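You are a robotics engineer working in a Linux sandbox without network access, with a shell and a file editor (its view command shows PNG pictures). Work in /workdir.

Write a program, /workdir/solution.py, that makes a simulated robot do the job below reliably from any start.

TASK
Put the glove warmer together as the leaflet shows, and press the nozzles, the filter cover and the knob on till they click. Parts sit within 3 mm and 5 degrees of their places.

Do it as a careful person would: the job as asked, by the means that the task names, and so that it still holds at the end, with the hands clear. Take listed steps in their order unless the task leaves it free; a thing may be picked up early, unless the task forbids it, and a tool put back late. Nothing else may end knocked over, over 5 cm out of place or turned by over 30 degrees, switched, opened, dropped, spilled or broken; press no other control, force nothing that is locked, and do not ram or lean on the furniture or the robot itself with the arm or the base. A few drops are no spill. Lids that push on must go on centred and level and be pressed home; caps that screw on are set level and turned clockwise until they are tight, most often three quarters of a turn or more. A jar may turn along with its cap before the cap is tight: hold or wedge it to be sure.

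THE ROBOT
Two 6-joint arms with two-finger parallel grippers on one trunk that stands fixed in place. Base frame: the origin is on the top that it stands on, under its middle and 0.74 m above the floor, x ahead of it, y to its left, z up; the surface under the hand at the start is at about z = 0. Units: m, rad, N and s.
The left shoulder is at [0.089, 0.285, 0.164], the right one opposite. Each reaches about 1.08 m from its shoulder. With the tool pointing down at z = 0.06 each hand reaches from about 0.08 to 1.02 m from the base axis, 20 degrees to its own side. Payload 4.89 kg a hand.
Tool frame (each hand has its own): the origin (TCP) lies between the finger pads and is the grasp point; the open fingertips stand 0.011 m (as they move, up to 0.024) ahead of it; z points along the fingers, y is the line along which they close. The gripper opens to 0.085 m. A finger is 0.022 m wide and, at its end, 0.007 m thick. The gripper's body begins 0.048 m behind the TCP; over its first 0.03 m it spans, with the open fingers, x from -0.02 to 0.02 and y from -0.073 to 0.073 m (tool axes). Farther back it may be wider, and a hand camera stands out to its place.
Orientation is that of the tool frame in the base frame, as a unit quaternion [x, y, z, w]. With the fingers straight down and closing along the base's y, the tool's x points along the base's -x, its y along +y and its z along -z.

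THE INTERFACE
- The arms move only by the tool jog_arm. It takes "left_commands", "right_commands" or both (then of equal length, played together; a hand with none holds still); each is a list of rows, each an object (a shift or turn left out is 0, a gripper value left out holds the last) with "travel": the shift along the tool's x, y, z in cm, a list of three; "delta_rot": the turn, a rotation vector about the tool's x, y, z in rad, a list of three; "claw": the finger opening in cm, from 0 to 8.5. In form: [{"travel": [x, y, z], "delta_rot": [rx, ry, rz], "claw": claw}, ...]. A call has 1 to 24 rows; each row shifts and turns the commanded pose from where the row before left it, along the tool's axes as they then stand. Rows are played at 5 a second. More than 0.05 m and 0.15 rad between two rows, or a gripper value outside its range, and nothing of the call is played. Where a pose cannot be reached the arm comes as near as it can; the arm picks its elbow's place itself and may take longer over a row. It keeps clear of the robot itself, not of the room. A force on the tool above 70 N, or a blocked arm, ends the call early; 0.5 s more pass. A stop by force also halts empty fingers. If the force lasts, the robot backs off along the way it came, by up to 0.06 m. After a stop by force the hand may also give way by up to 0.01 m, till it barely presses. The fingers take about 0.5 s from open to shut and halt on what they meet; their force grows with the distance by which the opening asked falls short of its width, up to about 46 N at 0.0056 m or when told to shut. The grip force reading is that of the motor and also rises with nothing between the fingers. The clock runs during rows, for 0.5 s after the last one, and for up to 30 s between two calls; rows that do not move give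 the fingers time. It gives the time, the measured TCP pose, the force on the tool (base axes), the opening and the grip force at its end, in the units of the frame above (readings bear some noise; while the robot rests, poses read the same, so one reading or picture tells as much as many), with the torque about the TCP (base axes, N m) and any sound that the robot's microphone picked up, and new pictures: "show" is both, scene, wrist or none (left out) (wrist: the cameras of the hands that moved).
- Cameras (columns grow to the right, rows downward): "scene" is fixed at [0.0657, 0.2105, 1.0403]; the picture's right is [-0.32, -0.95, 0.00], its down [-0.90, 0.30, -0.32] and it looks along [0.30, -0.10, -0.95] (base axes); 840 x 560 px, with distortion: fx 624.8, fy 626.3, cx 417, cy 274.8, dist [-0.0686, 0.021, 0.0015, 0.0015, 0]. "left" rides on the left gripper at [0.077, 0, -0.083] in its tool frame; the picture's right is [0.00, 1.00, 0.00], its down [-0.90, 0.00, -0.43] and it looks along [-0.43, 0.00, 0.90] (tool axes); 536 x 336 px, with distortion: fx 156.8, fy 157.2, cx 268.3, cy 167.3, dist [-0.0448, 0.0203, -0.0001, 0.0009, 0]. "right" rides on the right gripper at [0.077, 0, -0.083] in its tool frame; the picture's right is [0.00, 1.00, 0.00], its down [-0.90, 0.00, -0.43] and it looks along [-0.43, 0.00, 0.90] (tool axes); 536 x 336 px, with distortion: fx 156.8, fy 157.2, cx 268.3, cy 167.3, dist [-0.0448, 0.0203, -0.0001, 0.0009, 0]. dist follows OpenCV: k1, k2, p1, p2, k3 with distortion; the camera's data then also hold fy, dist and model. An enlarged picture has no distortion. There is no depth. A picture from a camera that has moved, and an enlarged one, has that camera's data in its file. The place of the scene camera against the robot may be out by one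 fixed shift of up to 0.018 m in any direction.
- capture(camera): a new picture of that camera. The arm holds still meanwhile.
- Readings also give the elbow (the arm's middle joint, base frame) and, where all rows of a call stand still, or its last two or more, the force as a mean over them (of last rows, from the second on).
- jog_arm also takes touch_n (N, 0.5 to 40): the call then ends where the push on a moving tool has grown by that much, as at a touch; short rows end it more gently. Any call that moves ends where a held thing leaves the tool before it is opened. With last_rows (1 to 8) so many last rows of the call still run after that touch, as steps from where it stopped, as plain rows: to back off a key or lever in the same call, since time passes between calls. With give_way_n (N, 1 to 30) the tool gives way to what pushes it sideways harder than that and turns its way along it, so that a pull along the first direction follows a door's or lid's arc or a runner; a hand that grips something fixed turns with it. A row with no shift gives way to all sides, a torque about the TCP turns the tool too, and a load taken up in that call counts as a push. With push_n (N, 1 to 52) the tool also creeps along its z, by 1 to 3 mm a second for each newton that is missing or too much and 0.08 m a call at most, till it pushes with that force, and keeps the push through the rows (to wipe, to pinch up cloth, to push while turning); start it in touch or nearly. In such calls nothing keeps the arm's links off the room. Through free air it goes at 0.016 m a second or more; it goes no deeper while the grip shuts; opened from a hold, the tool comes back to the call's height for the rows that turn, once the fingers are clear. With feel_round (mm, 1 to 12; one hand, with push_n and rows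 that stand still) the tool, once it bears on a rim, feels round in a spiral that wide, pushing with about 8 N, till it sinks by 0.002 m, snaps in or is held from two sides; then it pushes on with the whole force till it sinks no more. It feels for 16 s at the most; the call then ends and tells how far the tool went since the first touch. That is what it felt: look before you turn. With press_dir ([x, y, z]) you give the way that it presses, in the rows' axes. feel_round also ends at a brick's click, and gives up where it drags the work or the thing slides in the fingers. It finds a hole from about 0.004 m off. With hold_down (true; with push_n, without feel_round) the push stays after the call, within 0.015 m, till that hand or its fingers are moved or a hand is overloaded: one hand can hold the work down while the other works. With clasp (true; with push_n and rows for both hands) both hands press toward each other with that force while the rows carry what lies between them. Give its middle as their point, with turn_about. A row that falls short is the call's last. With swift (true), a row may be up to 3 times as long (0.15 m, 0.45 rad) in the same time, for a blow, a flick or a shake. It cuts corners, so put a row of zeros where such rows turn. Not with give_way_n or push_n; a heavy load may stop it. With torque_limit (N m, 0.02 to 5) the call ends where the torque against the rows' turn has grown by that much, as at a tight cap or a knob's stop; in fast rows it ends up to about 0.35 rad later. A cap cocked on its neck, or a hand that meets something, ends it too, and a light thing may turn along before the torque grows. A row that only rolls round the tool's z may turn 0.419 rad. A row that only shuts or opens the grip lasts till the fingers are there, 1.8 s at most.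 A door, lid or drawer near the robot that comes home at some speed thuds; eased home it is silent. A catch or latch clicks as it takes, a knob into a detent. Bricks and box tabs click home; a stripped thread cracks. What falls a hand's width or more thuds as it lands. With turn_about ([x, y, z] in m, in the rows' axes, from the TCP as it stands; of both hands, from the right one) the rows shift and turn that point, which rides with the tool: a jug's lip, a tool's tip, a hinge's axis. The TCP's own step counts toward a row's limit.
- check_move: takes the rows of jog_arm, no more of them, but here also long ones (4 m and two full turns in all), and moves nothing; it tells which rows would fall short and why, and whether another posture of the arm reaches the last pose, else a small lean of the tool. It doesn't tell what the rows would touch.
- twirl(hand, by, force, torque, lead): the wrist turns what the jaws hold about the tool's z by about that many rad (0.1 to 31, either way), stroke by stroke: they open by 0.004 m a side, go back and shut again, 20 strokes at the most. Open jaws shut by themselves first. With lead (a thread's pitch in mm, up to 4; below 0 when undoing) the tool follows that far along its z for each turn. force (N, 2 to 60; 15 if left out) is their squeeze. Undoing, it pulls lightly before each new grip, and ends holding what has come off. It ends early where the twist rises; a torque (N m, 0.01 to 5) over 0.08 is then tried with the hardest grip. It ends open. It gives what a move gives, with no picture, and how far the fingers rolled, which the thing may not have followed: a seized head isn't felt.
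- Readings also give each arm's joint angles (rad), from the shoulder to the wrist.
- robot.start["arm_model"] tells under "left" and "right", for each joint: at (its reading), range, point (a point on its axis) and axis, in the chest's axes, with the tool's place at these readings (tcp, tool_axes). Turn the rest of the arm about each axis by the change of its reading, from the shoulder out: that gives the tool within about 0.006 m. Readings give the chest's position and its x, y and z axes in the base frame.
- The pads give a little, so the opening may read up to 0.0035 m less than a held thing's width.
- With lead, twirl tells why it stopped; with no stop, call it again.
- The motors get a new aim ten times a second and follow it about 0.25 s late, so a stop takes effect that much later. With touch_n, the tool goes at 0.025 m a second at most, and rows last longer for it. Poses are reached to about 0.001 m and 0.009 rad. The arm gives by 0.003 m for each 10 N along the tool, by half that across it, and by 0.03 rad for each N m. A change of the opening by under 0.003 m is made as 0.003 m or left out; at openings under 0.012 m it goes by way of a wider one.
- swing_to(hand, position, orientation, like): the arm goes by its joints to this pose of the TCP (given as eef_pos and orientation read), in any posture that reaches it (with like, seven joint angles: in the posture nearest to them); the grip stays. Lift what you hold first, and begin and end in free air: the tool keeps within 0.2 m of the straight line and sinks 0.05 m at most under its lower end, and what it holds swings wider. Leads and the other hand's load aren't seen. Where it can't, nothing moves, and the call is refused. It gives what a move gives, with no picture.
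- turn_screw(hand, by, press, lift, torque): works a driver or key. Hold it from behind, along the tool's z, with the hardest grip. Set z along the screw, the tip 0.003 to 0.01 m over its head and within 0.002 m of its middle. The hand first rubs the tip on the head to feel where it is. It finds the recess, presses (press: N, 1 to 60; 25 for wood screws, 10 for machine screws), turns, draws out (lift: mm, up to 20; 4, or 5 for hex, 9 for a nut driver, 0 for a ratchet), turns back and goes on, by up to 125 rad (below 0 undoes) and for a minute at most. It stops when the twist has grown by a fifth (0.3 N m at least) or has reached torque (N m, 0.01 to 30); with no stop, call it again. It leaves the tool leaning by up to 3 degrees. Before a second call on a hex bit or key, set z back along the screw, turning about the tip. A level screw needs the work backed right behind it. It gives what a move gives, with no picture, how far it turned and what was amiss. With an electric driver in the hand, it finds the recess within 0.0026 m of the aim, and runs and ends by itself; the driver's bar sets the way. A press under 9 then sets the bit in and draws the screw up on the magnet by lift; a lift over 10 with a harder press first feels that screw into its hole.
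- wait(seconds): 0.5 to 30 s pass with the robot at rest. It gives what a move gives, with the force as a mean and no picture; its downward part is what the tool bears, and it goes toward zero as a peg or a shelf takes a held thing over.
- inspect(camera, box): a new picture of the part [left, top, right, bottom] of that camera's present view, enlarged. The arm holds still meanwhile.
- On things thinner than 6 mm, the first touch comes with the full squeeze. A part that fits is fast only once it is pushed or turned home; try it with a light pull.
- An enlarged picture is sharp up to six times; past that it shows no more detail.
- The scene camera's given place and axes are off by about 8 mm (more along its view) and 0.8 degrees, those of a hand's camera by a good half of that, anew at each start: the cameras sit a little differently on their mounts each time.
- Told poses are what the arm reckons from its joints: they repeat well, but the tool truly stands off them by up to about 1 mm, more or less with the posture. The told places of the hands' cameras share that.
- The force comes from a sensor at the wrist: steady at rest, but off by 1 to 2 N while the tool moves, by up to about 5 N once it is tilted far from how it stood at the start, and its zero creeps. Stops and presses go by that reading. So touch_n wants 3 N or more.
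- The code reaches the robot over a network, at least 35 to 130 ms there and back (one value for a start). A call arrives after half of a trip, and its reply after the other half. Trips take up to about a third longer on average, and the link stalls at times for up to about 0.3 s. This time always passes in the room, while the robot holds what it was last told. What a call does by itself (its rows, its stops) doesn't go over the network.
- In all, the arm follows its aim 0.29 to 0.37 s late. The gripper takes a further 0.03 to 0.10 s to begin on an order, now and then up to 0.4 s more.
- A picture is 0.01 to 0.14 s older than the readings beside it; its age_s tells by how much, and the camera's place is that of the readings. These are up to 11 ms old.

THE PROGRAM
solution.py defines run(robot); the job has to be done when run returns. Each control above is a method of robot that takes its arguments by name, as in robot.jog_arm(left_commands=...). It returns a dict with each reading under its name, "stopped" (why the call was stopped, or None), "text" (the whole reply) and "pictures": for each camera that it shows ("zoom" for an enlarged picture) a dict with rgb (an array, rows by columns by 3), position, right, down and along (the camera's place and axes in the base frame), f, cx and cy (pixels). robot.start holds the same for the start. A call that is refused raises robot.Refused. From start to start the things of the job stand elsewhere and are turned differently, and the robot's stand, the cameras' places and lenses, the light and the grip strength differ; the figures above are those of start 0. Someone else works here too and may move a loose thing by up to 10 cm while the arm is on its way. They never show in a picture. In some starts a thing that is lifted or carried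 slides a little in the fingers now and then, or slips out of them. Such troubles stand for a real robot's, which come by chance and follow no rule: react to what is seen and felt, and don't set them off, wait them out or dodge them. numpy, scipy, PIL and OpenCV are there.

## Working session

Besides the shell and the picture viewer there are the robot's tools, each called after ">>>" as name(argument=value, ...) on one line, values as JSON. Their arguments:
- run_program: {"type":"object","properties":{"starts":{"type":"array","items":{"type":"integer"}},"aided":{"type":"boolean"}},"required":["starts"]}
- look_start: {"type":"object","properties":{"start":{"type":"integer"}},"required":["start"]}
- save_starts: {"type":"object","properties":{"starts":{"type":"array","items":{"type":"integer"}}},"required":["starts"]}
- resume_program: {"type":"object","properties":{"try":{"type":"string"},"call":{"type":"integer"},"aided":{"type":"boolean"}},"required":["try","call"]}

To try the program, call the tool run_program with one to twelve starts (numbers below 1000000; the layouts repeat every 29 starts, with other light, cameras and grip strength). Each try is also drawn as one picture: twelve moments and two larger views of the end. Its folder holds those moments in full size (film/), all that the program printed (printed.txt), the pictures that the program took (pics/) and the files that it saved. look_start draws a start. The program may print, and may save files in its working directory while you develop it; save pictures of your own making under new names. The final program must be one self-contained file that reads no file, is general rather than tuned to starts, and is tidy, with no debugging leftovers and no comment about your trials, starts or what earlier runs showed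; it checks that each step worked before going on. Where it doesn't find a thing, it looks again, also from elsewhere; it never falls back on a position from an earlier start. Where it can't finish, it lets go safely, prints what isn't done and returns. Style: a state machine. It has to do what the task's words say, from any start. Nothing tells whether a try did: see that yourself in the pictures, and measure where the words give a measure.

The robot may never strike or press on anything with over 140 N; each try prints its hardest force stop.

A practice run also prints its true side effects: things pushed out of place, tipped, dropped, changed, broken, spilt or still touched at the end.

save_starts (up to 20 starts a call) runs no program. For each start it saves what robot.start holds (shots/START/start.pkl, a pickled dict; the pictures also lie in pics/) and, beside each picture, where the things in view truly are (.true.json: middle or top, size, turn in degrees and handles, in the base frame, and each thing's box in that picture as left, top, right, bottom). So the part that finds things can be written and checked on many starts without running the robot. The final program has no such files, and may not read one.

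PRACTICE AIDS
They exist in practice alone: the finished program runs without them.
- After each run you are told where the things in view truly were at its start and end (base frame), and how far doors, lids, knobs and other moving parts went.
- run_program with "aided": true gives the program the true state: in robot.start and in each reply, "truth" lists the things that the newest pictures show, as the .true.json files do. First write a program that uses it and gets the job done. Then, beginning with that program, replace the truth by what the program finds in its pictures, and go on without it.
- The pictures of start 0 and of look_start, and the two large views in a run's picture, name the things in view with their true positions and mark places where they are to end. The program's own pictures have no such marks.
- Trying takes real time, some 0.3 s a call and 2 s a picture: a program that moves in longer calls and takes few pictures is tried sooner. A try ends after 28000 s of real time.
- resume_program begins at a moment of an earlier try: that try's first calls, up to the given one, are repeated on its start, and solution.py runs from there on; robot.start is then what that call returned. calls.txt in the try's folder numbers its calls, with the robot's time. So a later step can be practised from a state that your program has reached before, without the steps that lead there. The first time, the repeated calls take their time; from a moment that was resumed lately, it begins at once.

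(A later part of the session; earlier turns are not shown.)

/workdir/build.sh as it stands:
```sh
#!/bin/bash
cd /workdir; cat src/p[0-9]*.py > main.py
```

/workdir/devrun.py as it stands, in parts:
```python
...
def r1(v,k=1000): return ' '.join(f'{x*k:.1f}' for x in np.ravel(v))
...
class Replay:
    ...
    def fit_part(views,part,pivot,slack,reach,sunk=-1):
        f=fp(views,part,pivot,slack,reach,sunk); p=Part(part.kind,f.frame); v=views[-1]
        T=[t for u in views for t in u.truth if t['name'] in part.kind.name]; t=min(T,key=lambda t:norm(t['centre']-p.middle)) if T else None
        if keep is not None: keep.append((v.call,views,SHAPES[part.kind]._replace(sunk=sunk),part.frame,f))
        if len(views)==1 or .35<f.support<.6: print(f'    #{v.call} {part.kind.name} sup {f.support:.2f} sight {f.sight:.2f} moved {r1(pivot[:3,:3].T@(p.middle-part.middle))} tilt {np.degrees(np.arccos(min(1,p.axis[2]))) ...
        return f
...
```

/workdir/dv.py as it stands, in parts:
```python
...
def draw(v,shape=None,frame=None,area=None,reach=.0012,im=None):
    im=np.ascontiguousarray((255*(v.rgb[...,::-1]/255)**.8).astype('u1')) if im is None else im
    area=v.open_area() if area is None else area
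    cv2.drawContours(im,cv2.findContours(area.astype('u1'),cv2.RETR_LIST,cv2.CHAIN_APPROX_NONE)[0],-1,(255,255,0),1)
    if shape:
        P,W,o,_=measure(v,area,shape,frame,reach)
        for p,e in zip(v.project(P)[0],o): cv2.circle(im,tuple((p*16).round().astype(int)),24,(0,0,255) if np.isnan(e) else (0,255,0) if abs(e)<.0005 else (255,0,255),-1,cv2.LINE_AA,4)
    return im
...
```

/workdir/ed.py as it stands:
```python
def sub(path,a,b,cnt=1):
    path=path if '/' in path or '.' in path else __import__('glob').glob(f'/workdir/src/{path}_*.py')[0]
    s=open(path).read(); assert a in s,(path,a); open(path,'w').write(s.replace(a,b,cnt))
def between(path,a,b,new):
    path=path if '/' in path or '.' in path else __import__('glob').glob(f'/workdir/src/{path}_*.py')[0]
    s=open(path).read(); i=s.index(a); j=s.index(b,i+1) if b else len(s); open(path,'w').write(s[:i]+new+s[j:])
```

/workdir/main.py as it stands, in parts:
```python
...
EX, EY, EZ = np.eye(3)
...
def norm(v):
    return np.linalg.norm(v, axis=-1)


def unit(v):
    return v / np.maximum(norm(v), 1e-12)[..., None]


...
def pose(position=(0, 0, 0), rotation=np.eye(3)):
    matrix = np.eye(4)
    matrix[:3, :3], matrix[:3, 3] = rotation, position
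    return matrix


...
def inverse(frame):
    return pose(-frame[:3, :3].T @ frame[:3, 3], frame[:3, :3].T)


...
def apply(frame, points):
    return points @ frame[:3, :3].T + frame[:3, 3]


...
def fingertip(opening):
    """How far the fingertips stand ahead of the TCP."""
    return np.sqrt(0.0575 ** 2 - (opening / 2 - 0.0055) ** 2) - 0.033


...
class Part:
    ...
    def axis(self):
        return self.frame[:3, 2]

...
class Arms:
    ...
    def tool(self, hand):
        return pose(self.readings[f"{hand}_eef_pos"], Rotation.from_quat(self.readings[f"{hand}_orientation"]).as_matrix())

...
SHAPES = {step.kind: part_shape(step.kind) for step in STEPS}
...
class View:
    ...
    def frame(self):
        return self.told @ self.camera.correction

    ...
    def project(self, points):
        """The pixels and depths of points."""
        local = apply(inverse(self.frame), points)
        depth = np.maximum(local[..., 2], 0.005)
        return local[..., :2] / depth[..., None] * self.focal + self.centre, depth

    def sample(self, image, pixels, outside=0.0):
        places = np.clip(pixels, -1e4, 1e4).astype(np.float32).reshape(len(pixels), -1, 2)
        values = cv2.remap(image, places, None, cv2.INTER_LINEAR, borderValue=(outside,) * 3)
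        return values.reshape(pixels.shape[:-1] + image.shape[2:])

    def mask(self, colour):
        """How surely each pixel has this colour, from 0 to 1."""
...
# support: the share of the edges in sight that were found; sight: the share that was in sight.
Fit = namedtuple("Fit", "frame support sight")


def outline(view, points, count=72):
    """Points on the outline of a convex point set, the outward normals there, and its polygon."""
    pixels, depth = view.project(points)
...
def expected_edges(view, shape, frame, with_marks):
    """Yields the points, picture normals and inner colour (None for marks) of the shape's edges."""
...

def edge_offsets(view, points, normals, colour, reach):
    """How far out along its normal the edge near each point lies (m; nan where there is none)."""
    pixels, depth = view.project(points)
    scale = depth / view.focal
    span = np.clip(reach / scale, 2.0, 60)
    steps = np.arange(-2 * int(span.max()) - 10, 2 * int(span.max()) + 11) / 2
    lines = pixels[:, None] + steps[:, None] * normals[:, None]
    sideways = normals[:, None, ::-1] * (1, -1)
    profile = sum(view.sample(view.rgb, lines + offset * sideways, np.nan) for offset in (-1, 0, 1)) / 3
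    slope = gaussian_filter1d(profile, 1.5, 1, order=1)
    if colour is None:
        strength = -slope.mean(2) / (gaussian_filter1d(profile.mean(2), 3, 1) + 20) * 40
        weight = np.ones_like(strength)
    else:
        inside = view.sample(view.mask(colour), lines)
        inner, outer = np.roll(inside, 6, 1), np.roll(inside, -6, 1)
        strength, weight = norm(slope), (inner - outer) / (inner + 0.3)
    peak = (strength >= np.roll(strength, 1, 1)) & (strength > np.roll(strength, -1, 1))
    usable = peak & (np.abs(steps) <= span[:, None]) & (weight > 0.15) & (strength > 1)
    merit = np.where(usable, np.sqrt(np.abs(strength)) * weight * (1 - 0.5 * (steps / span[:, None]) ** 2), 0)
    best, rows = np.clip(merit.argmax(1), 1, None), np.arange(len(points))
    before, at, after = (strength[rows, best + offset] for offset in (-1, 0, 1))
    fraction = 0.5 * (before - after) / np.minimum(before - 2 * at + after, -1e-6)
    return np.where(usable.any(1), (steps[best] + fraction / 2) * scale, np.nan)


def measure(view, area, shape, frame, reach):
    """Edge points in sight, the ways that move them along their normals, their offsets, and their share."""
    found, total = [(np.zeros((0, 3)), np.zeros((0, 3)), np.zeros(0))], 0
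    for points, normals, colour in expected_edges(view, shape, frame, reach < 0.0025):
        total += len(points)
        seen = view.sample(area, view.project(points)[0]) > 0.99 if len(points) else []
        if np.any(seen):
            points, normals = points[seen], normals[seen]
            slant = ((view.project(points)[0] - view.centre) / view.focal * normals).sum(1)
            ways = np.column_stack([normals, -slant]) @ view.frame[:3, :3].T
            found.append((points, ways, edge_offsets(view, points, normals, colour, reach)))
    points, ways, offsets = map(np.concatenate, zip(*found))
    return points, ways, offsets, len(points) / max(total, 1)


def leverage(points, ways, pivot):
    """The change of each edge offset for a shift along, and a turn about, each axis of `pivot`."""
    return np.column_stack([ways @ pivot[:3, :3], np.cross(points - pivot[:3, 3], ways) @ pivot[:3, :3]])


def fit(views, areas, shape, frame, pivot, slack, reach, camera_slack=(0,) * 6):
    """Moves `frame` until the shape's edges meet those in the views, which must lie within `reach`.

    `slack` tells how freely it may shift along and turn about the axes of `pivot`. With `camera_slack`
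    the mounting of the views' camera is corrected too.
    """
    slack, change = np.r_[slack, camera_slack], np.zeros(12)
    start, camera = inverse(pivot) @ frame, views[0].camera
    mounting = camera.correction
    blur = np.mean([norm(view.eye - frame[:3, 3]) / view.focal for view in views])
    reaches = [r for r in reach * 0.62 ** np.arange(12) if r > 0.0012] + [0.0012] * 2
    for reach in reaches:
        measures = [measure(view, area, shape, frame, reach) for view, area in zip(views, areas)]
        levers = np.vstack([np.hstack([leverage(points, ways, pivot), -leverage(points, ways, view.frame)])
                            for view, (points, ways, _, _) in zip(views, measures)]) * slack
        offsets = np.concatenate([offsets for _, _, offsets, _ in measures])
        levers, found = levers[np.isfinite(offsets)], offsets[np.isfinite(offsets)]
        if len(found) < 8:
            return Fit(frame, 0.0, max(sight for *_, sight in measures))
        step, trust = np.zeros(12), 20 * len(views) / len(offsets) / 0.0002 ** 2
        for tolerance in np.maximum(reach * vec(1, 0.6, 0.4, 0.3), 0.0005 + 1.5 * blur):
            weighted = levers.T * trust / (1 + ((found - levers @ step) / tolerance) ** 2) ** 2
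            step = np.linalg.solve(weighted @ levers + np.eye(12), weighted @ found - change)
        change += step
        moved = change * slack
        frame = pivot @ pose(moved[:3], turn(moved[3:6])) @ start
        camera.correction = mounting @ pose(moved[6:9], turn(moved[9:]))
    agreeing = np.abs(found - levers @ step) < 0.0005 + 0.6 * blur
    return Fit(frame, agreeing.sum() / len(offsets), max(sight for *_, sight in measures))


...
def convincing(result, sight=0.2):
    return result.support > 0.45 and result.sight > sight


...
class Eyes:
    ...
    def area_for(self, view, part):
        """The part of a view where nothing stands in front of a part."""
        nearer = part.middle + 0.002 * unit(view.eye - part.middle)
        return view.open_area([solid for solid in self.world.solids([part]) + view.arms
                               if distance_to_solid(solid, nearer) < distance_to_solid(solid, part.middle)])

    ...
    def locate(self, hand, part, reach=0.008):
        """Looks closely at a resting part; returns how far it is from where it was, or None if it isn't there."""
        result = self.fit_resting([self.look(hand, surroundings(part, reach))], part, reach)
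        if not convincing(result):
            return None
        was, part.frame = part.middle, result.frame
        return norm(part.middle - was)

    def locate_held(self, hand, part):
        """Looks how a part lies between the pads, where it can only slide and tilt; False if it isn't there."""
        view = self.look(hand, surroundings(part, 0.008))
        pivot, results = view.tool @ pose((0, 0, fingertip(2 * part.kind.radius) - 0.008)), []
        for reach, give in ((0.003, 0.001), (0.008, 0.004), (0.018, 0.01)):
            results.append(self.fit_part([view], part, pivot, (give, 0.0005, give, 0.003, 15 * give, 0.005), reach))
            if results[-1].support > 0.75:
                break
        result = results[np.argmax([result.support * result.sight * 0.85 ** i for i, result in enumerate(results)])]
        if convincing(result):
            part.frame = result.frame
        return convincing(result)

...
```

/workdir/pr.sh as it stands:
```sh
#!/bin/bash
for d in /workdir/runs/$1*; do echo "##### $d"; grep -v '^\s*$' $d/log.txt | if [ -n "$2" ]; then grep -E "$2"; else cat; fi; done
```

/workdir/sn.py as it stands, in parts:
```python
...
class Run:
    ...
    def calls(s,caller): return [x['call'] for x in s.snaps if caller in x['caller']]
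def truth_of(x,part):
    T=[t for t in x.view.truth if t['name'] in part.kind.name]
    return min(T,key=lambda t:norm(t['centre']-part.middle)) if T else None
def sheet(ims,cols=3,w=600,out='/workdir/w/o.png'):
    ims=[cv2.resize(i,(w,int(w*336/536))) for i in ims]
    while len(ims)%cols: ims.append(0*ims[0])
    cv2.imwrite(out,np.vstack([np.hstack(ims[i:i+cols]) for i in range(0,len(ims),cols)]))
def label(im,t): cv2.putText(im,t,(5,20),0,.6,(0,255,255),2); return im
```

View /workdir/w/o.png

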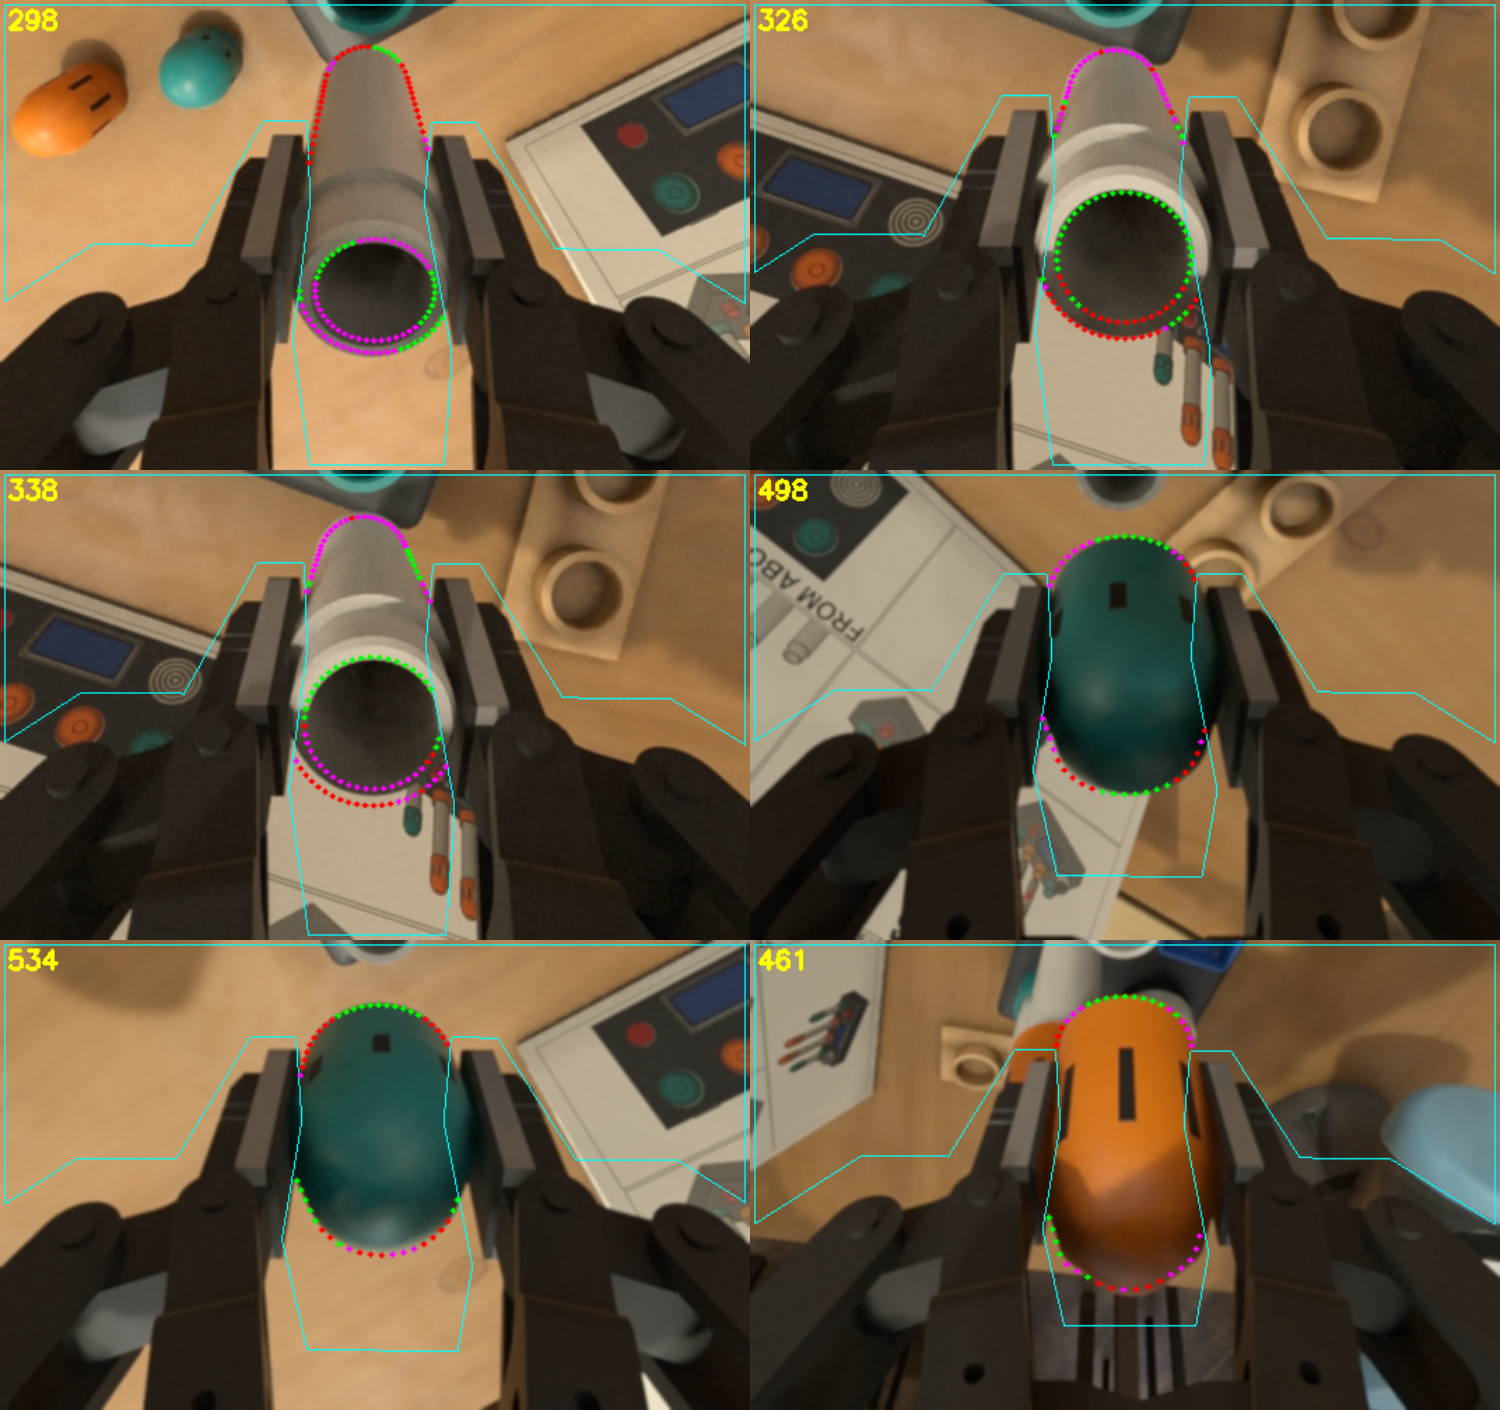

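```bash
cd /workdir && ./pr.sh 019_start17 | cut -c1-150 | grep -E '^(plan|survey|calib|take|search|[a-z_]+:)|>>' | head -24; python - <<'EOF'
from ed import *
between('p4','def edge_offsets','def leverage','''def edge_offsets(view, points, normals, colour, reach):
    """How far out along its normal the edge near each point lies (m; nan where there is none), and how much it tells.

    From near by an edge counts even where shade or gloss hides the part's colour, but it tells less.
    """
    pixels, depth = view.project(points)
    scale = depth / view.focal
    span = np.clip(reach / scale, 2.0, 60)
    steps = np.arange(-2 * int(span.max()) - 10, 2 * int(span.max()) + 11) / 2
    lines = pixels[:, None] + steps[:, None] * normals[:, None]
    sideways = normals[:, None, ::-1] * (1, -1)
    profile = sum(view.sample(view.rgb, lines + offset * sideways, np.nan) for offset in (-1, 0, 1)) / 3
    slope = gaussian_filter1d(profile, 1.5, 1, order=1)
    if colour is None:
        strength = -slope.mean(2) / (gaussian_filter1d(profile.mean(2), 3, 1) + 20) * 40
        coloured = weight = np.ones_like(strength)
    else:
        inside = view.sample(view.mask(colour), lines)
        inner, outer = np.roll(inside, 6, 1), np.roll(inside, -6, 1)
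        strength, coloured = norm(slope), (inner - outer) / (inner + 0.3)
        weight = np.maximum(coloured, 0.45 * (1 - outer) * (strength > 2) * (reach < NEAR_REACH) * (scale < NEAR_SCALE)[:, None])
    peak = (strength >= np.roll(strength, 1, 1)) & (strength > np.roll(strength, -1, 1))
    usable = peak & (np.abs(steps) <= span[:, None]) & (weight > 0.15) & (strength > 1)
    merit = np.where(usable, np.sqrt(np.abs(strength)) * weight * (1 - 0.5 * (steps / span[:, None]) ** 2), 0)
    best, rows = np.clip(merit.argmax(1), 1, None), np.arange(len(points))
    before, at, after = (strength[rows, best + offset] for offset in (-1, 0, 1))
    fraction = 0.5 * (before - after) / np.minimum(before - 2 * at + after, -1e-6)
    return np.where(usable.any(1), (steps[best] + fraction / 2) * scale, np.nan), np.where(coloured[rows, best] > 0.15, 1, 0.4)


def measure(view, area, shape, frame, reach):
    found, total = [(np.zeros((0, 3)), np.zeros((0, 3)), np.zeros(0), np.zeros(0))], 0
    for points, normals, colour in expected_edges(view, shape, frame, reach < NEAR_REACH):
        total += len(points)
        seen = view.sample(area, view.project(points)[0]) > 0.99 if len(points) else []
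        if np.any(seen):
            points, normals = points[seen], normals[seen]
            slant = ((view.project(points)[0] - view.centre) / view.focal * normals).sum(1)
            ways = np.column_stack([normals, -slant]) @ view.frame[:3, :3].T
            found.append((points, ways, *edge_offsets(view, points, normals, colour, reach)))
    points, *rest = map(np.concatenate, zip(*found))
    return Edges(points, *rest, len(points) / max(total, 1))


''')
sub('p4','''Fit = namedtuple("Fit", "frame support sight")
''','''Fit = namedtuple("Fit", "frame support sight")
# The edge points in sight, the ways that move them along their normals, and what was found at them.
Edges = namedtuple("Edges", "points ways offsets worth sight")
NEAR_REACH, NEAR_SCALE = 0.0025, 0.0007  # m, and m for each pixel
''')
between('p4','        levers = np.vstack([np.hstack','        step, trust','''        levers = np.vstack([np.hstack([leverage(edges, pivot), -leverage(edges, view.frame)])
                            for view, edges in zip(views, measures)]) * slack
        offsets, worth = np.hstack([(edges.offsets, edges.worth) for edges in measures])
        levers, found, worth = (values[np.isfinite(offsets)] for values in (levers, offsets, worth))
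        sight = max(edges.sight for edges in measures)
        if len(found) < 8:
            return Fit(frame, 0.0, sight)
''')
sub('p4','return Fit(frame, agreeing.sum() / len(offsets), max(sight for *_, sight in measures))','return Fit(frame, worth[agreeing].sum() / len(offsets), sight)')
between('p4','def leverage','def fit(','''def leverage(edges, pivot):
    """The change of each edge offset for a shift along, and a turn about, each axis of `pivot`."""
    return np.hstack([edges.ways @ pivot[:3, :3], np.cross(edges.points - pivot[:3, 3], edges.ways) @ pivot[:3, :3]])


''')
between('p5','        pivot, results = view.tool','        if convincing(result):\n            part.frame','''        pads = apply(view.tool, (fingertip(2 * part.kind.radius) - 0.008) * EZ)
        across = unit(np.cross(view.tool[:3, 1], part.axis))
        pivot = pose(pads, np.column_stack([across, np.cross(part.axis, across), part.axis]))
        results = [self.fit_part([view], part, pivot, (0.0005, 0.0005, 0.0002, 0.002, 0.004, 0.005), 0.0024)]
        if results[0].support < 0.7:
            for slack, reach in (((0.0005, 0.0005, 0.005, 0.002, 0.004, 0.005), 0.008), ((0.004, 0.0005, 0.004, 0.003, 0.06, 0.005), 0.008),
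                                 ((0.01, 0.0005, 0.01, 0.003, 0.15, 0.005), 0.018)):
                results.append(self.fit_part([view], part, pivot, slack, reach))
        result = results[np.argmax([result.support * min(result.sight, results[0].sight) * 0.88 ** i for i, result in enumerate(results)])]
''')
sub('dv.py','P,W,o,_=measure(v,area,shape,frame,reach)','P,W,o,wo,_=measure(v,area,shape,frame,reach)')
sub('dv.py','for p,e in zip(v.project(P)[0],o):','for p,e,k in zip(v.project(P)[0],o,wo):')
sub('dv.py','(0,255,0) if abs','((0,255,0) if k==1 else (255,255,0)) if abs')
EOF
./build.sh; cat > th.py <<'EOF'
# in-hand fits, offline
from sn import *
ims=[]
for name in sys.argv[1].split(','):
    R=Run(name)
    for c in R.calls('locate_held'):
        x=R.at(c); p=x.part; f0=p.frame.copy(); res=[]; fp=x.eyes.fit_part
        def f(*a): r=fp(*a); res.append(r); return r
        x.eyes.fit_part=f; ok=x.eyes.locate_held(x.hand,p); t=truth_of(x,p); ax=x.view.tool[:3,:3]
        d=(p.frame-f0)[:3,3]
        print(c,p.kind.name[:8],' '.join(f'{r.support:.2f}/{r.sight:.2f}' for r in res),[i for i,r in enumerate(res) if r.frame is p.frame],'foot moved',r1(d),f'tilt {np.degrees(np.arccos(min(1,p.axis[2]))):.1f}',('| err '+r1(p.middle-t['centre'])+f' tilt {t["tilt"]}') if t else '')
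        if str(c) in sys.argv[2:]: ims.append(label(draw(x.view,SHAPES[p.kind],p.frame,x.eyes.area_for(x.view,p)),str(c)))
if ims: sheet(ims,2,750)
EOF
python th.py 019_start17,019_start0 298 326 498 534
```

```text
survey [4-15] t=24.4 cpu 5.3 
calibrate: the views of the base don't agree
survey [22-45] t=78.5 cpu 8.0 
calibrate [46-79] t=151.9 cpu 3.6 
take_stock [80-83] t=159.0 cpu 4.0 
plan [84-83] t=159.0 cpu 0.6 == air filter left cost 1.5 lean -20 pick -20 at [0.262 0.518 0.   ] 
plan [109-108] t=200.6 cpu 0.7 == filter cover left cost 1.5 lean 0 pick -40 at [0.381 0.52  0.   ] 
   >> 136 243.6 None snap
plan [142-141] t=249.8 cpu 1.7 == timer knob right cost 1.6 lean 0 pick -130 at [ 0.406 -0.182  0.   ] 
plan [178-177] t=304.1 cpu 0.0 
   >> 187 319.1 None snap
plan [192-191] t=324.1 cpu 0.4 == drip tray left cost 1.5 lean 0 pick 119 at [ 0.47  -0.075  0.   ] 
plan [220-219] t=368.9 cpu 0.2 == long tube left cost 0.2 lean 0 pick -160 at [0.426 0.396 0.006] 
insert: the long tube doesn't go in
plan [242-241] t=402.0 cpu 0.0 
plan [258-257] t=421.2 cpu 0.1 == long tube left cost 0.3 lean 0 pick 170 at [0.36  0.395 0.006] 
plan [283-282] t=456.8 cpu 1.4 == short tube left cost 0.7 lean 10 pick -150 at [0.294 0.394 0.006] 
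plan [308-307] t=495.7 cpu 0.6 == short tube left cost 1.0 lean 20 pick 170 at [0.228 0.392 0.006] 
insert: the short tube doesn't go in
plan [333-332] t=535.2 cpu 0.0 
insert: the short tube doesn't go in
plan [345-344] t=551.6 cpu 0.0 
insert: the short tube doesn't go in
plan [360-359] t=571.8 cpu 0.0 
99 air filt 1.00/0.75 [0] foot moved -0.8 -0.5 -0.4 tilt 0.5 | err -1.5 0.5 -0.8 tilt 0
124 filter c 0.95/0.88 [0] foot moved -0.6 -0.6 -0.1 tilt 0.4 | err -0.4 0.0 -0.1 tilt 0
159 timer kn 0.84/0.68 [0] foot moved -0.9 0.3 -0.3 tilt 0.4 | err -1.1 -0.1 0.1 tilt 0
209 drip tra 1.00/0.79 [0] foot moved 0.2 -0.8 -0.3 tilt 0.8 | err 0.2 -1.3 0.2 tilt 0
235 long tub 0.80/0.71 [0] foot moved -1.4 0.0 0.4 tilt 0.2 | err -0.9 0.3 0.5 tilt 0
247 long tub 0.80/0.70 [0] foot moved 0.1 0.1 0.0 tilt 0.2 | err -2.6 1.1 0.9 tilt 0
273 long tub 0.86/0.71 [0] foot moved -1.2 0.5 0.5 tilt 0.4 | err -0.8 0.9 0.8 tilt 0
298 short tu 0.78/0.72 [0] foot moved -0.8 -0.3 0.6 tilt 0.3 | err -0.8 0.5 0.1 tilt 0
326 short tu 0.57/0.70 0.72/0.65 0.75/0.65 0.74/0.65 [1] foot moved -2.3 -1.0 7.4 tilt 0.6 | err -2.6 -0.8 6.9 tilt 0
338 short tu 0.71/0.69 [0] foot moved -1.5 -0.6 0.5 tilt 0.9 | err -3.2 -0.1 6.2 tilt 1
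350 short tu 0.70/0.66 [0] foot moved -1.1 -0.6 0.2 tilt 0.8 | err -2.8 -1.6 7.6 tilt 2
365 short tu 0.66/0.63 0.50/0.61 0.69/0.64 0.52/0.63 [0] foot moved -2.2 -0.9 0.5 tilt 1.7 | err -3.9 -1.0 8.8 tilt 4
376 short tu 0.59/0.63 0.65/0.63 0.72/0.69 0.74/0.69 [0] foot moved -1.6 -1.2 0.2 tilt 1.1 | err -2.7 -3.3 8.8 tilt 3
400 short tu 0.73/0.72 [0] foot moved -1.0 -0.9 0.3 tilt 0.1 | err -1.7 -0.7 0.5 tilt 0
426 orange n 0.97/0.53 [0] foot moved -0.9 -0.4 0.3 tilt 0.4 | err -0.3 -0.1 0.1 tilt 1
461 orange n 0.70/0.58 [0] foot moved -0.7 -0.6 0.4 tilt 0.3 | err -1.1 1.0 0.2 tilt 0
498 teal noz 0.80/0.64 [0] foot moved -0.6 0.8 -0.1 tilt 0.1 | err -0.5 0.6 -0.4 tilt 0
534 teal noz 0.65/0.65 0.66/0.65 0.67/0.62 0.70/0.62 [0] foot moved -0.2 0.4 -0.1 tilt 0.3 | err -0.2 0.7 -0.2 tilt 0
543 teal noz 0.80/0.64 [0] foot moved -0.9 0.3 0.0 tilt 0.1 | err -0.2 0.3 -0.2 tilt 0
69 air filt 0.93/0.76 [0] foot moved -0.2 -0.7 0.0 tilt 0.4 | err 0.1 -0.5 -0.3 tilt 0
94 filter c 0.94/0.91 [0] foot moved 0.6 -0.0 0.0 tilt 0.3 | err 0.4 0.2 -0.5 tilt 0
129 timer kn 0.89/0.65 [0] foot moved -0.5 0.3 0.0 tilt 0.1 | err 0.1 -0.9 0.0 tilt 0
157 teal noz 0.84/0.61 [0] foot moved 0.4 -0.4 -0.4 tilt 0.7 | err 0.9 -0.7 -0.2 tilt 0
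186 drip tra 1.00/0.71 [0] foot moved 1.2 0.2 -0.4 tilt 0.2 | err 1.4 0.3 -0.6 tilt 1
211 long tub 0.70/0.71 0.46/0.53 0.44/0.53 0.45/0.53 [0] foot moved -1.8 1.4 -0.4 tilt 0.2 | err -1.2 0.8 2.0 tilt 0
236 long tub 0.76/0.75 [0] foot moved 0.2 2.0 0.3 tilt 0.1 | err 0.7 0.6 0.2 tilt 0
261 short tu 0.71/0.71 [0] foot moved 0.2 1.6 0.3 tilt 0.3 | err 0.7 0.8 0.6 tilt 0
287 short tu 0.78/0.75 [0] foot moved -1.6 -0.1 0.4 tilt 0.5 | err -0.6 0.4 0.3 tilt 0
312 orange n 0.97/0.54 [0] foot moved 0.2 0.5 0.3 tilt 0.1 | err 0.8 0.7 -0.1 tilt 1
346 orange n 0.90/0.49 [0] foot moved 0.1 0.1 -0.3 tilt 0.3 | err 0.2 -0.7 0.2 tilt 0
383 teal noz 0.81/0.61 [0] foot moved -0.3 -0.3 -0.4 tilt 0.5 | err 0.5 0.0 -0.6 tilt 0
422 teal noz 0.84/0.62 [0] foot moved 1.0 0.7 0.3 tilt 0.3 | err 0.5 0.7 -0.5 tilt 1
```

View /workdir/w/o.png

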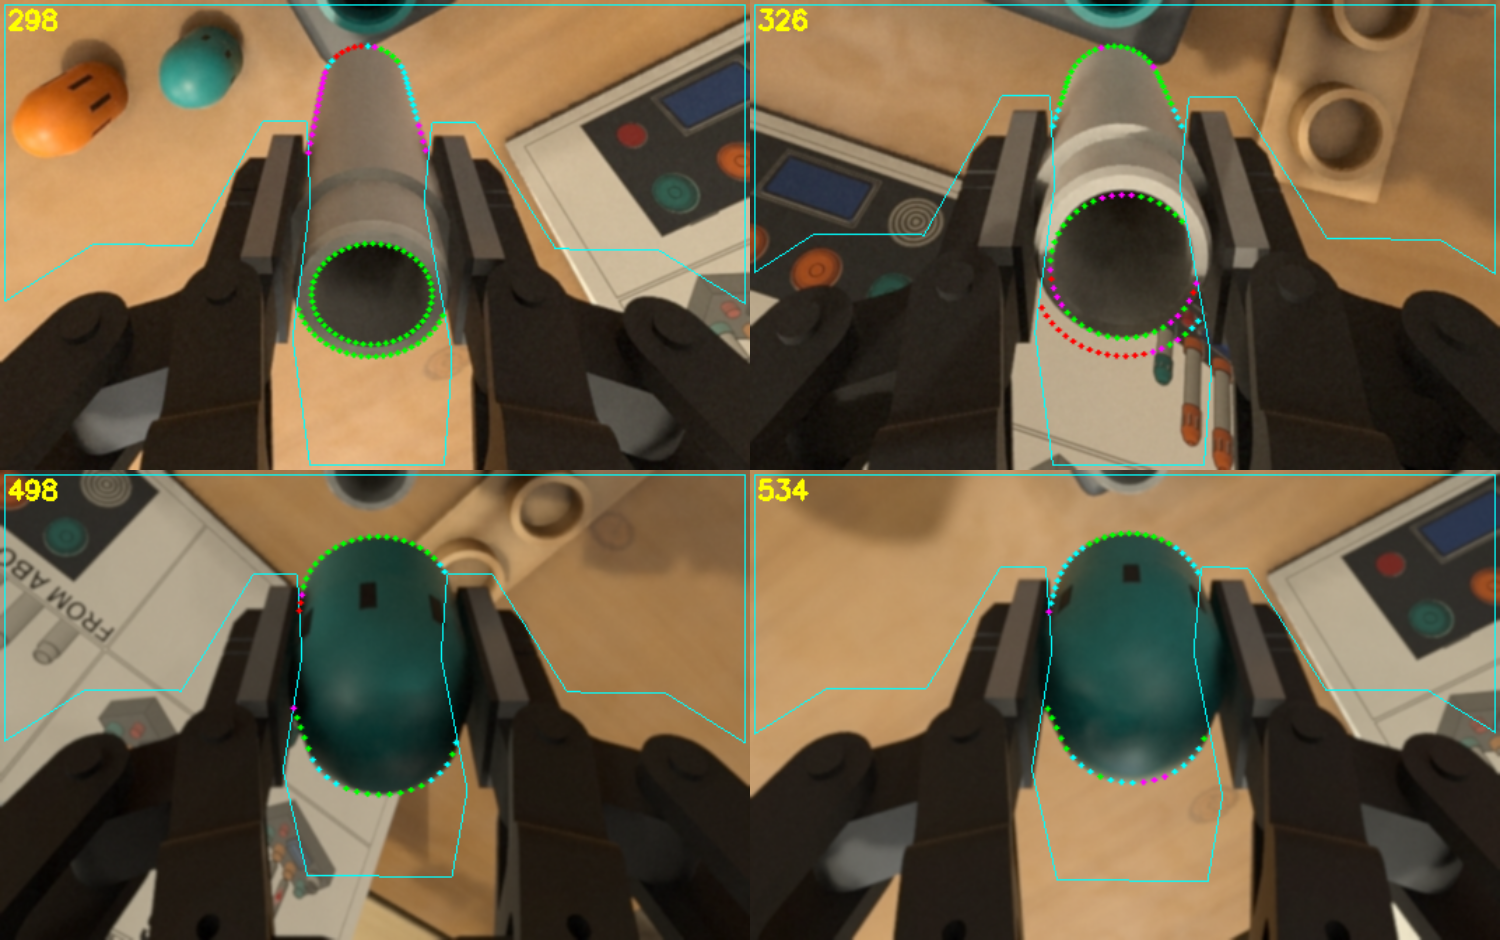

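```bash
cd /workdir && python - <<'EOF'
from ed import *
sub('p4','0.45 * (1 - outer) *','0.45 * (1 - inner * outer) *')
sub('p5','(0.0005, 0.0005, 0.0002, 0.002, 0.004, 0.005), 0.0024)','(0.0005, 0.0005, 0.0001, 0.005, 0.006, 0.005), 0.0024)')
sub('p5','((0.0005, 0.0005, 0.005, 0.002, 0.004, 0.005), 0.008)','((0.0005, 0.0005, 0.005, 0.005, 0.006, 0.005), 0.008)')
EOF
./build.sh; python th.py 019_start17,019_start0 235 326 211 261 273 400| grep tu; ./pr.sh 019_start17 | sed -n 1,22p | cut -c1-170
```

```text
235 long tub 0.83/0.71 [0] foot moved -1.5 0.1 0.1 tilt 0.3 | err -0.8 0.2 0.2 tilt 0
247 long tub 0.83/0.70 [0] foot moved 0.1 0.1 -0.0 tilt 0.2 | err -2.6 1.1 0.9 tilt 0
273 long tub 0.85/0.71 [0] foot moved -1.2 0.4 0.2 tilt 0.6 | err -0.6 0.7 0.5 tilt 0
298 short tu 0.81/0.73 [0] foot moved -1.0 -0.4 0.2 tilt 0.6 | err -0.7 0.4 -0.3 tilt 0
326 short tu 0.63/0.72 0.74/0.65 0.74/0.65 0.73/0.65 [0] foot moved -1.4 -0.5 0.1 tilt 0.8 | err -1.0 -0.1 -0.4 tilt 0
338 short tu 0.70/0.68 [0] foot moved -1.6 -0.8 0.1 tilt 1.1 | err -3.1 -0.1 5.8 tilt 1
350 short tu 0.72/0.66 [0] foot moved -1.2 -0.7 0.1 tilt 0.9 | err -2.8 -1.5 7.5 tilt 2
365 short tu 0.66/0.63 0.58/0.62 0.66/0.67 0.54/0.62 [0] foot moved -2.5 -1.0 0.2 tilt 2.1 | err -3.8 -0.9 8.5 tilt 4
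376 short tu 0.57/0.64 0.67/0.67 0.72/0.69 0.74/0.69 [1] foot moved -1.2 -0.6 -5.2 tilt 2.0 | err -2.0 -2.0 3.4 tilt 3
400 short tu 0.82/0.73 [0] foot moved -1.0 -0.8 0.1 tilt 0.2 | err -1.7 -0.6 0.3 tilt 0
211 long tub 0.72/0.70 [0] foot moved -1.8 1.4 -0.1 tilt 0.3 | err -1.4 0.8 2.3 tilt 0
236 long tub 0.78/0.75 [0] foot moved -0.1 1.9 0.1 tilt 0.1 | err 0.5 0.5 0.0 tilt 0
261 short tu 0.72/0.73 [0] foot moved 0.2 1.4 0.1 tilt 0.4 | err 0.8 0.6 0.4 tilt 0
287 short tu 0.76/0.75 [0] foot moved -1.7 -0.0 0.1 tilt 0.6 | err -0.6 0.4 0.1 tilt 0
##### /workdir/runs/019_start17
wake [1-3] t=8.6 cpu 0.0 
    #15 base(4) sup 0.84 sight 1.00 moved -2.5 -7.8 yaw -96.62 | err -1.5 0.2 yaw -97.0 cam -0.9 -5.4 -0.6 0.0 -0.1 -0.3
    #15 long tube sup 0.52 sight 1.00 moved 1.2 -11.6 0.0 tilt 0.0 | err 15.2 37.4 0.0 tilt 0
    #15 long tube sup 0.52 sight 1.00 moved 5.3 -8.0 0.0 tilt 0.0 | err -52.7 -27.0 0.0 tilt 0
    #15 short tube sup 0.37 sight 0.92 moved 5.9 -5.1 0.0 tilt 0.0 | err 89.9 76.9 -0.5 tilt 0
    #15 short tube sup 0.57 sight 0.19 moved 9.0 3.3 0.0 tilt 0.0 | err 441.0 -390.7 -0.5 tilt 0
    #15 drip tray sup 0.48 sight 1.00 moved 2.2 0.4 0.0 tilt 0.0 | err -1.8 0.4 0.0 tilt 0
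survey [4-15] t=24.4 cpu 5.3 
    #18 base(1) sup 0.96 sight 1.00 moved -0.0 0.7 yaw -96.65 | err -1.5 0.8 yaw -97.0
    #18 base(1) sup 0.96 sight 1.00 moved -0.0 0.7 yaw -96.65 | err -1.5 0.8 yaw -97.0
    #18 base(1) sup 0.96 sight 1.00 moved -0.0 0.7 yaw -96.65 | err -1.5 0.8 yaw -97.0
    #18 base(1) sup 0.96 sight 1.00 moved -0.0 0.7 yaw -96.65 | err -1.5 0.8 yaw -97.0
    #18 base(1) sup 0.96 sight 1.00 moved -0.0 0.7 yaw -96.65 | err -1.5 0.8 yaw -97.0
calibrate: the views of the base don't agree
recover [19-21] t=42.4 cpu 0.1 
    #45 base(8) sup 0.91 sight 1.00 moved 1.6 0.1 yaw -96.65 | err -1.4 0.1 yaw -97.0 cam -2.2 -4.2 -0.4 0.2 0.0 -0.2
    #45 long tube sup 0.43 sight 1.00 moved 1.7 -11.9 0.0 tilt 0.0 | err 15.7 37.1 0.0 tilt 0
    #45 long tube sup 0.41 sight 1.00 moved -3.5 17.1 0.0 tilt 0.0 | err -1.5 -21.9 0.0 tilt 0
    #45 short tube sup 0.38 sight 0.92 moved 6.6 -1.2 0.0 tilt 0.0 | err 90.6 76.8 -0.5 tilt 0
    #45 drip tray sup 0.48 sight 1.00 moved 1.3 0.9 0.0 tilt 0.0 | err -2.7 0.9 0.0 tilt 0
survey [22-45] t=78.5 cpu 8.0 
```

View /workdir/w/o.png

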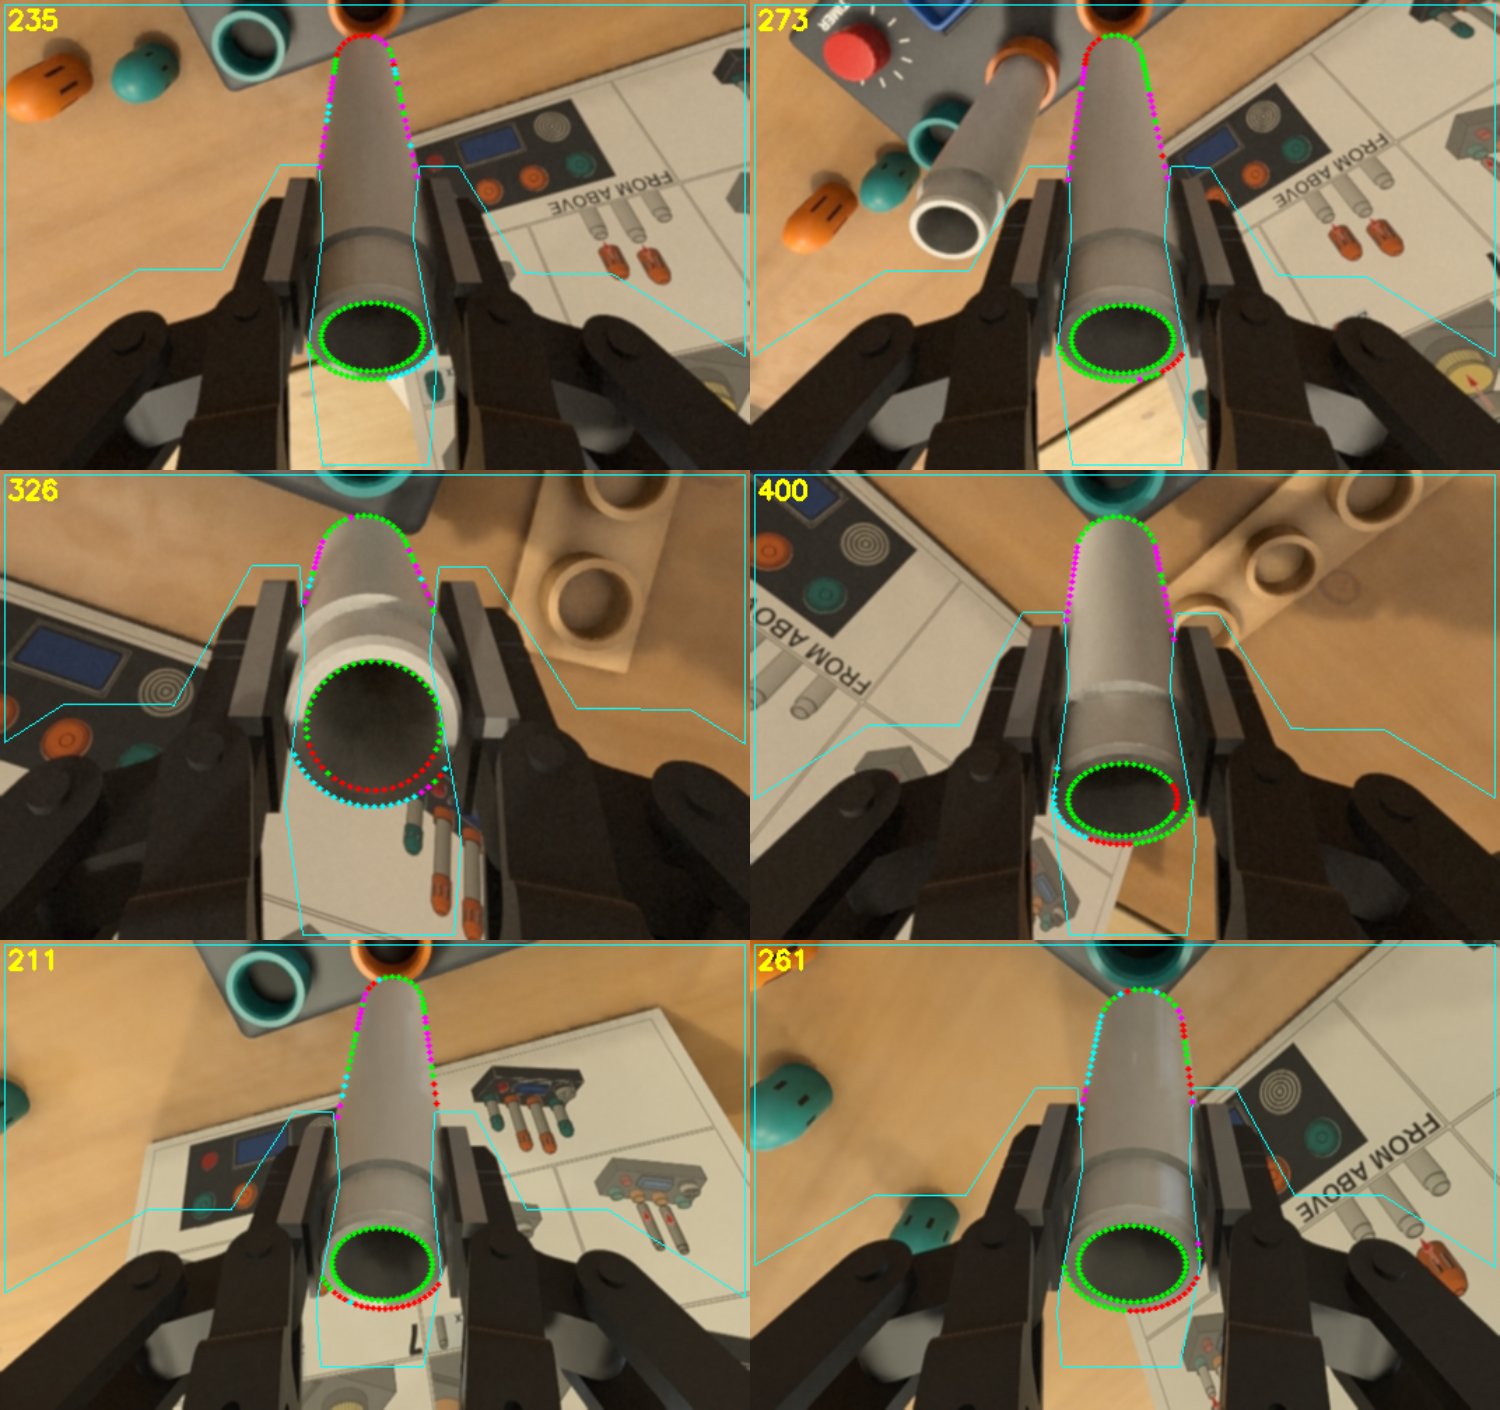

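```bash
cd /workdir && python - <<'EOF'
from sn import *
H={}
for name in ('019_start17','019_start0'):
    R=Run(name)
    for c in R.calls('locate_held')+R.calls('locate'):
        x=R.at(c); p=x.part
        if p.kind not in TUBES or 326<c<390: continue
        held=c in R.calls('locate_held')
        if held: x.eyes.locate_held(x.hand,p)
        else: x.eyes.locate(x.hand,p)
        e=measure(x.view,x.eyes.area_for(x.view,p),SHAPES[p.kind],p.frame,.002)
        L=apply(inverse(p.frame),e.points)
        for l,o in zip(L,e.offsets):
            z=l[2]; h=p.kind.height; r=norm(l[:2])
            k='foot' if z<.0005 else 'bore' if r<.011 else 'top' if z>h-.0005 else 'neck' if r<.013 else 'collar' if r>.0155 else f'side{int(z/h*4)}'
            if np.isfinite(o): H.setdefault((held,k),[]).append(o)
for k in sorted(H): print(k,len(H[k]),r1(np.percentile(H[k],[25,50,75])))
R=Run('019_start17'); cs=[c for c in R.calls('table_views') if c<16]+[82]; print([s['call'] for s in R.snaps][:24])
ims=[draw(R.at(s['call']).view) for s in R.snaps if s['call']<16 or s['call']==83]
sheet(ims[2:]+[ (R.at(15).view.mask('white')[...,None]*np.ones(3)*255).astype('u1')],2,750)
EOF
```

```text
(False, 'bore') 816 -0.4 -0.3 -0.2
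(False, 'collar') 482 -0.1 0.0 0.2
(False, 'foot') 282 -0.7 0.3 0.9
(False, 'neck') 3 0.4 0.7 0.8
(False, 'side0') 154 0.9 1.1 1.2
(False, 'side1') 154 0.9 1.0 1.2
(False, 'side2') 149 0.8 0.9 1.1
(False, 'side3') 34 0.8 1.0 1.1
(False, 'top') 517 -0.0 0.1 0.2
(True, 'bore') 440 -0.3 -0.2 -0.1
(True, 'collar') 5 -0.1 0.3 0.3
(True, 'foot') 129 -0.2 -0.0 0.3
(True, 'neck') 9 -0.2 0.0 0.5
(True, 'side0') 103 0.4 0.6 0.8
(True, 'side1') 115 0.4 0.6 0.8
(True, 'side2') 56 0.4 0.7 0.8
(True, 'top') 233 -1.3 -0.0 0.1
[6, 9, 12, 15, 18, 24, 27, 30, 33, 36, 39, 42, 45, 48, 51, 54, 58, 61, 66, 69, 72, 75, 79, 83]
```

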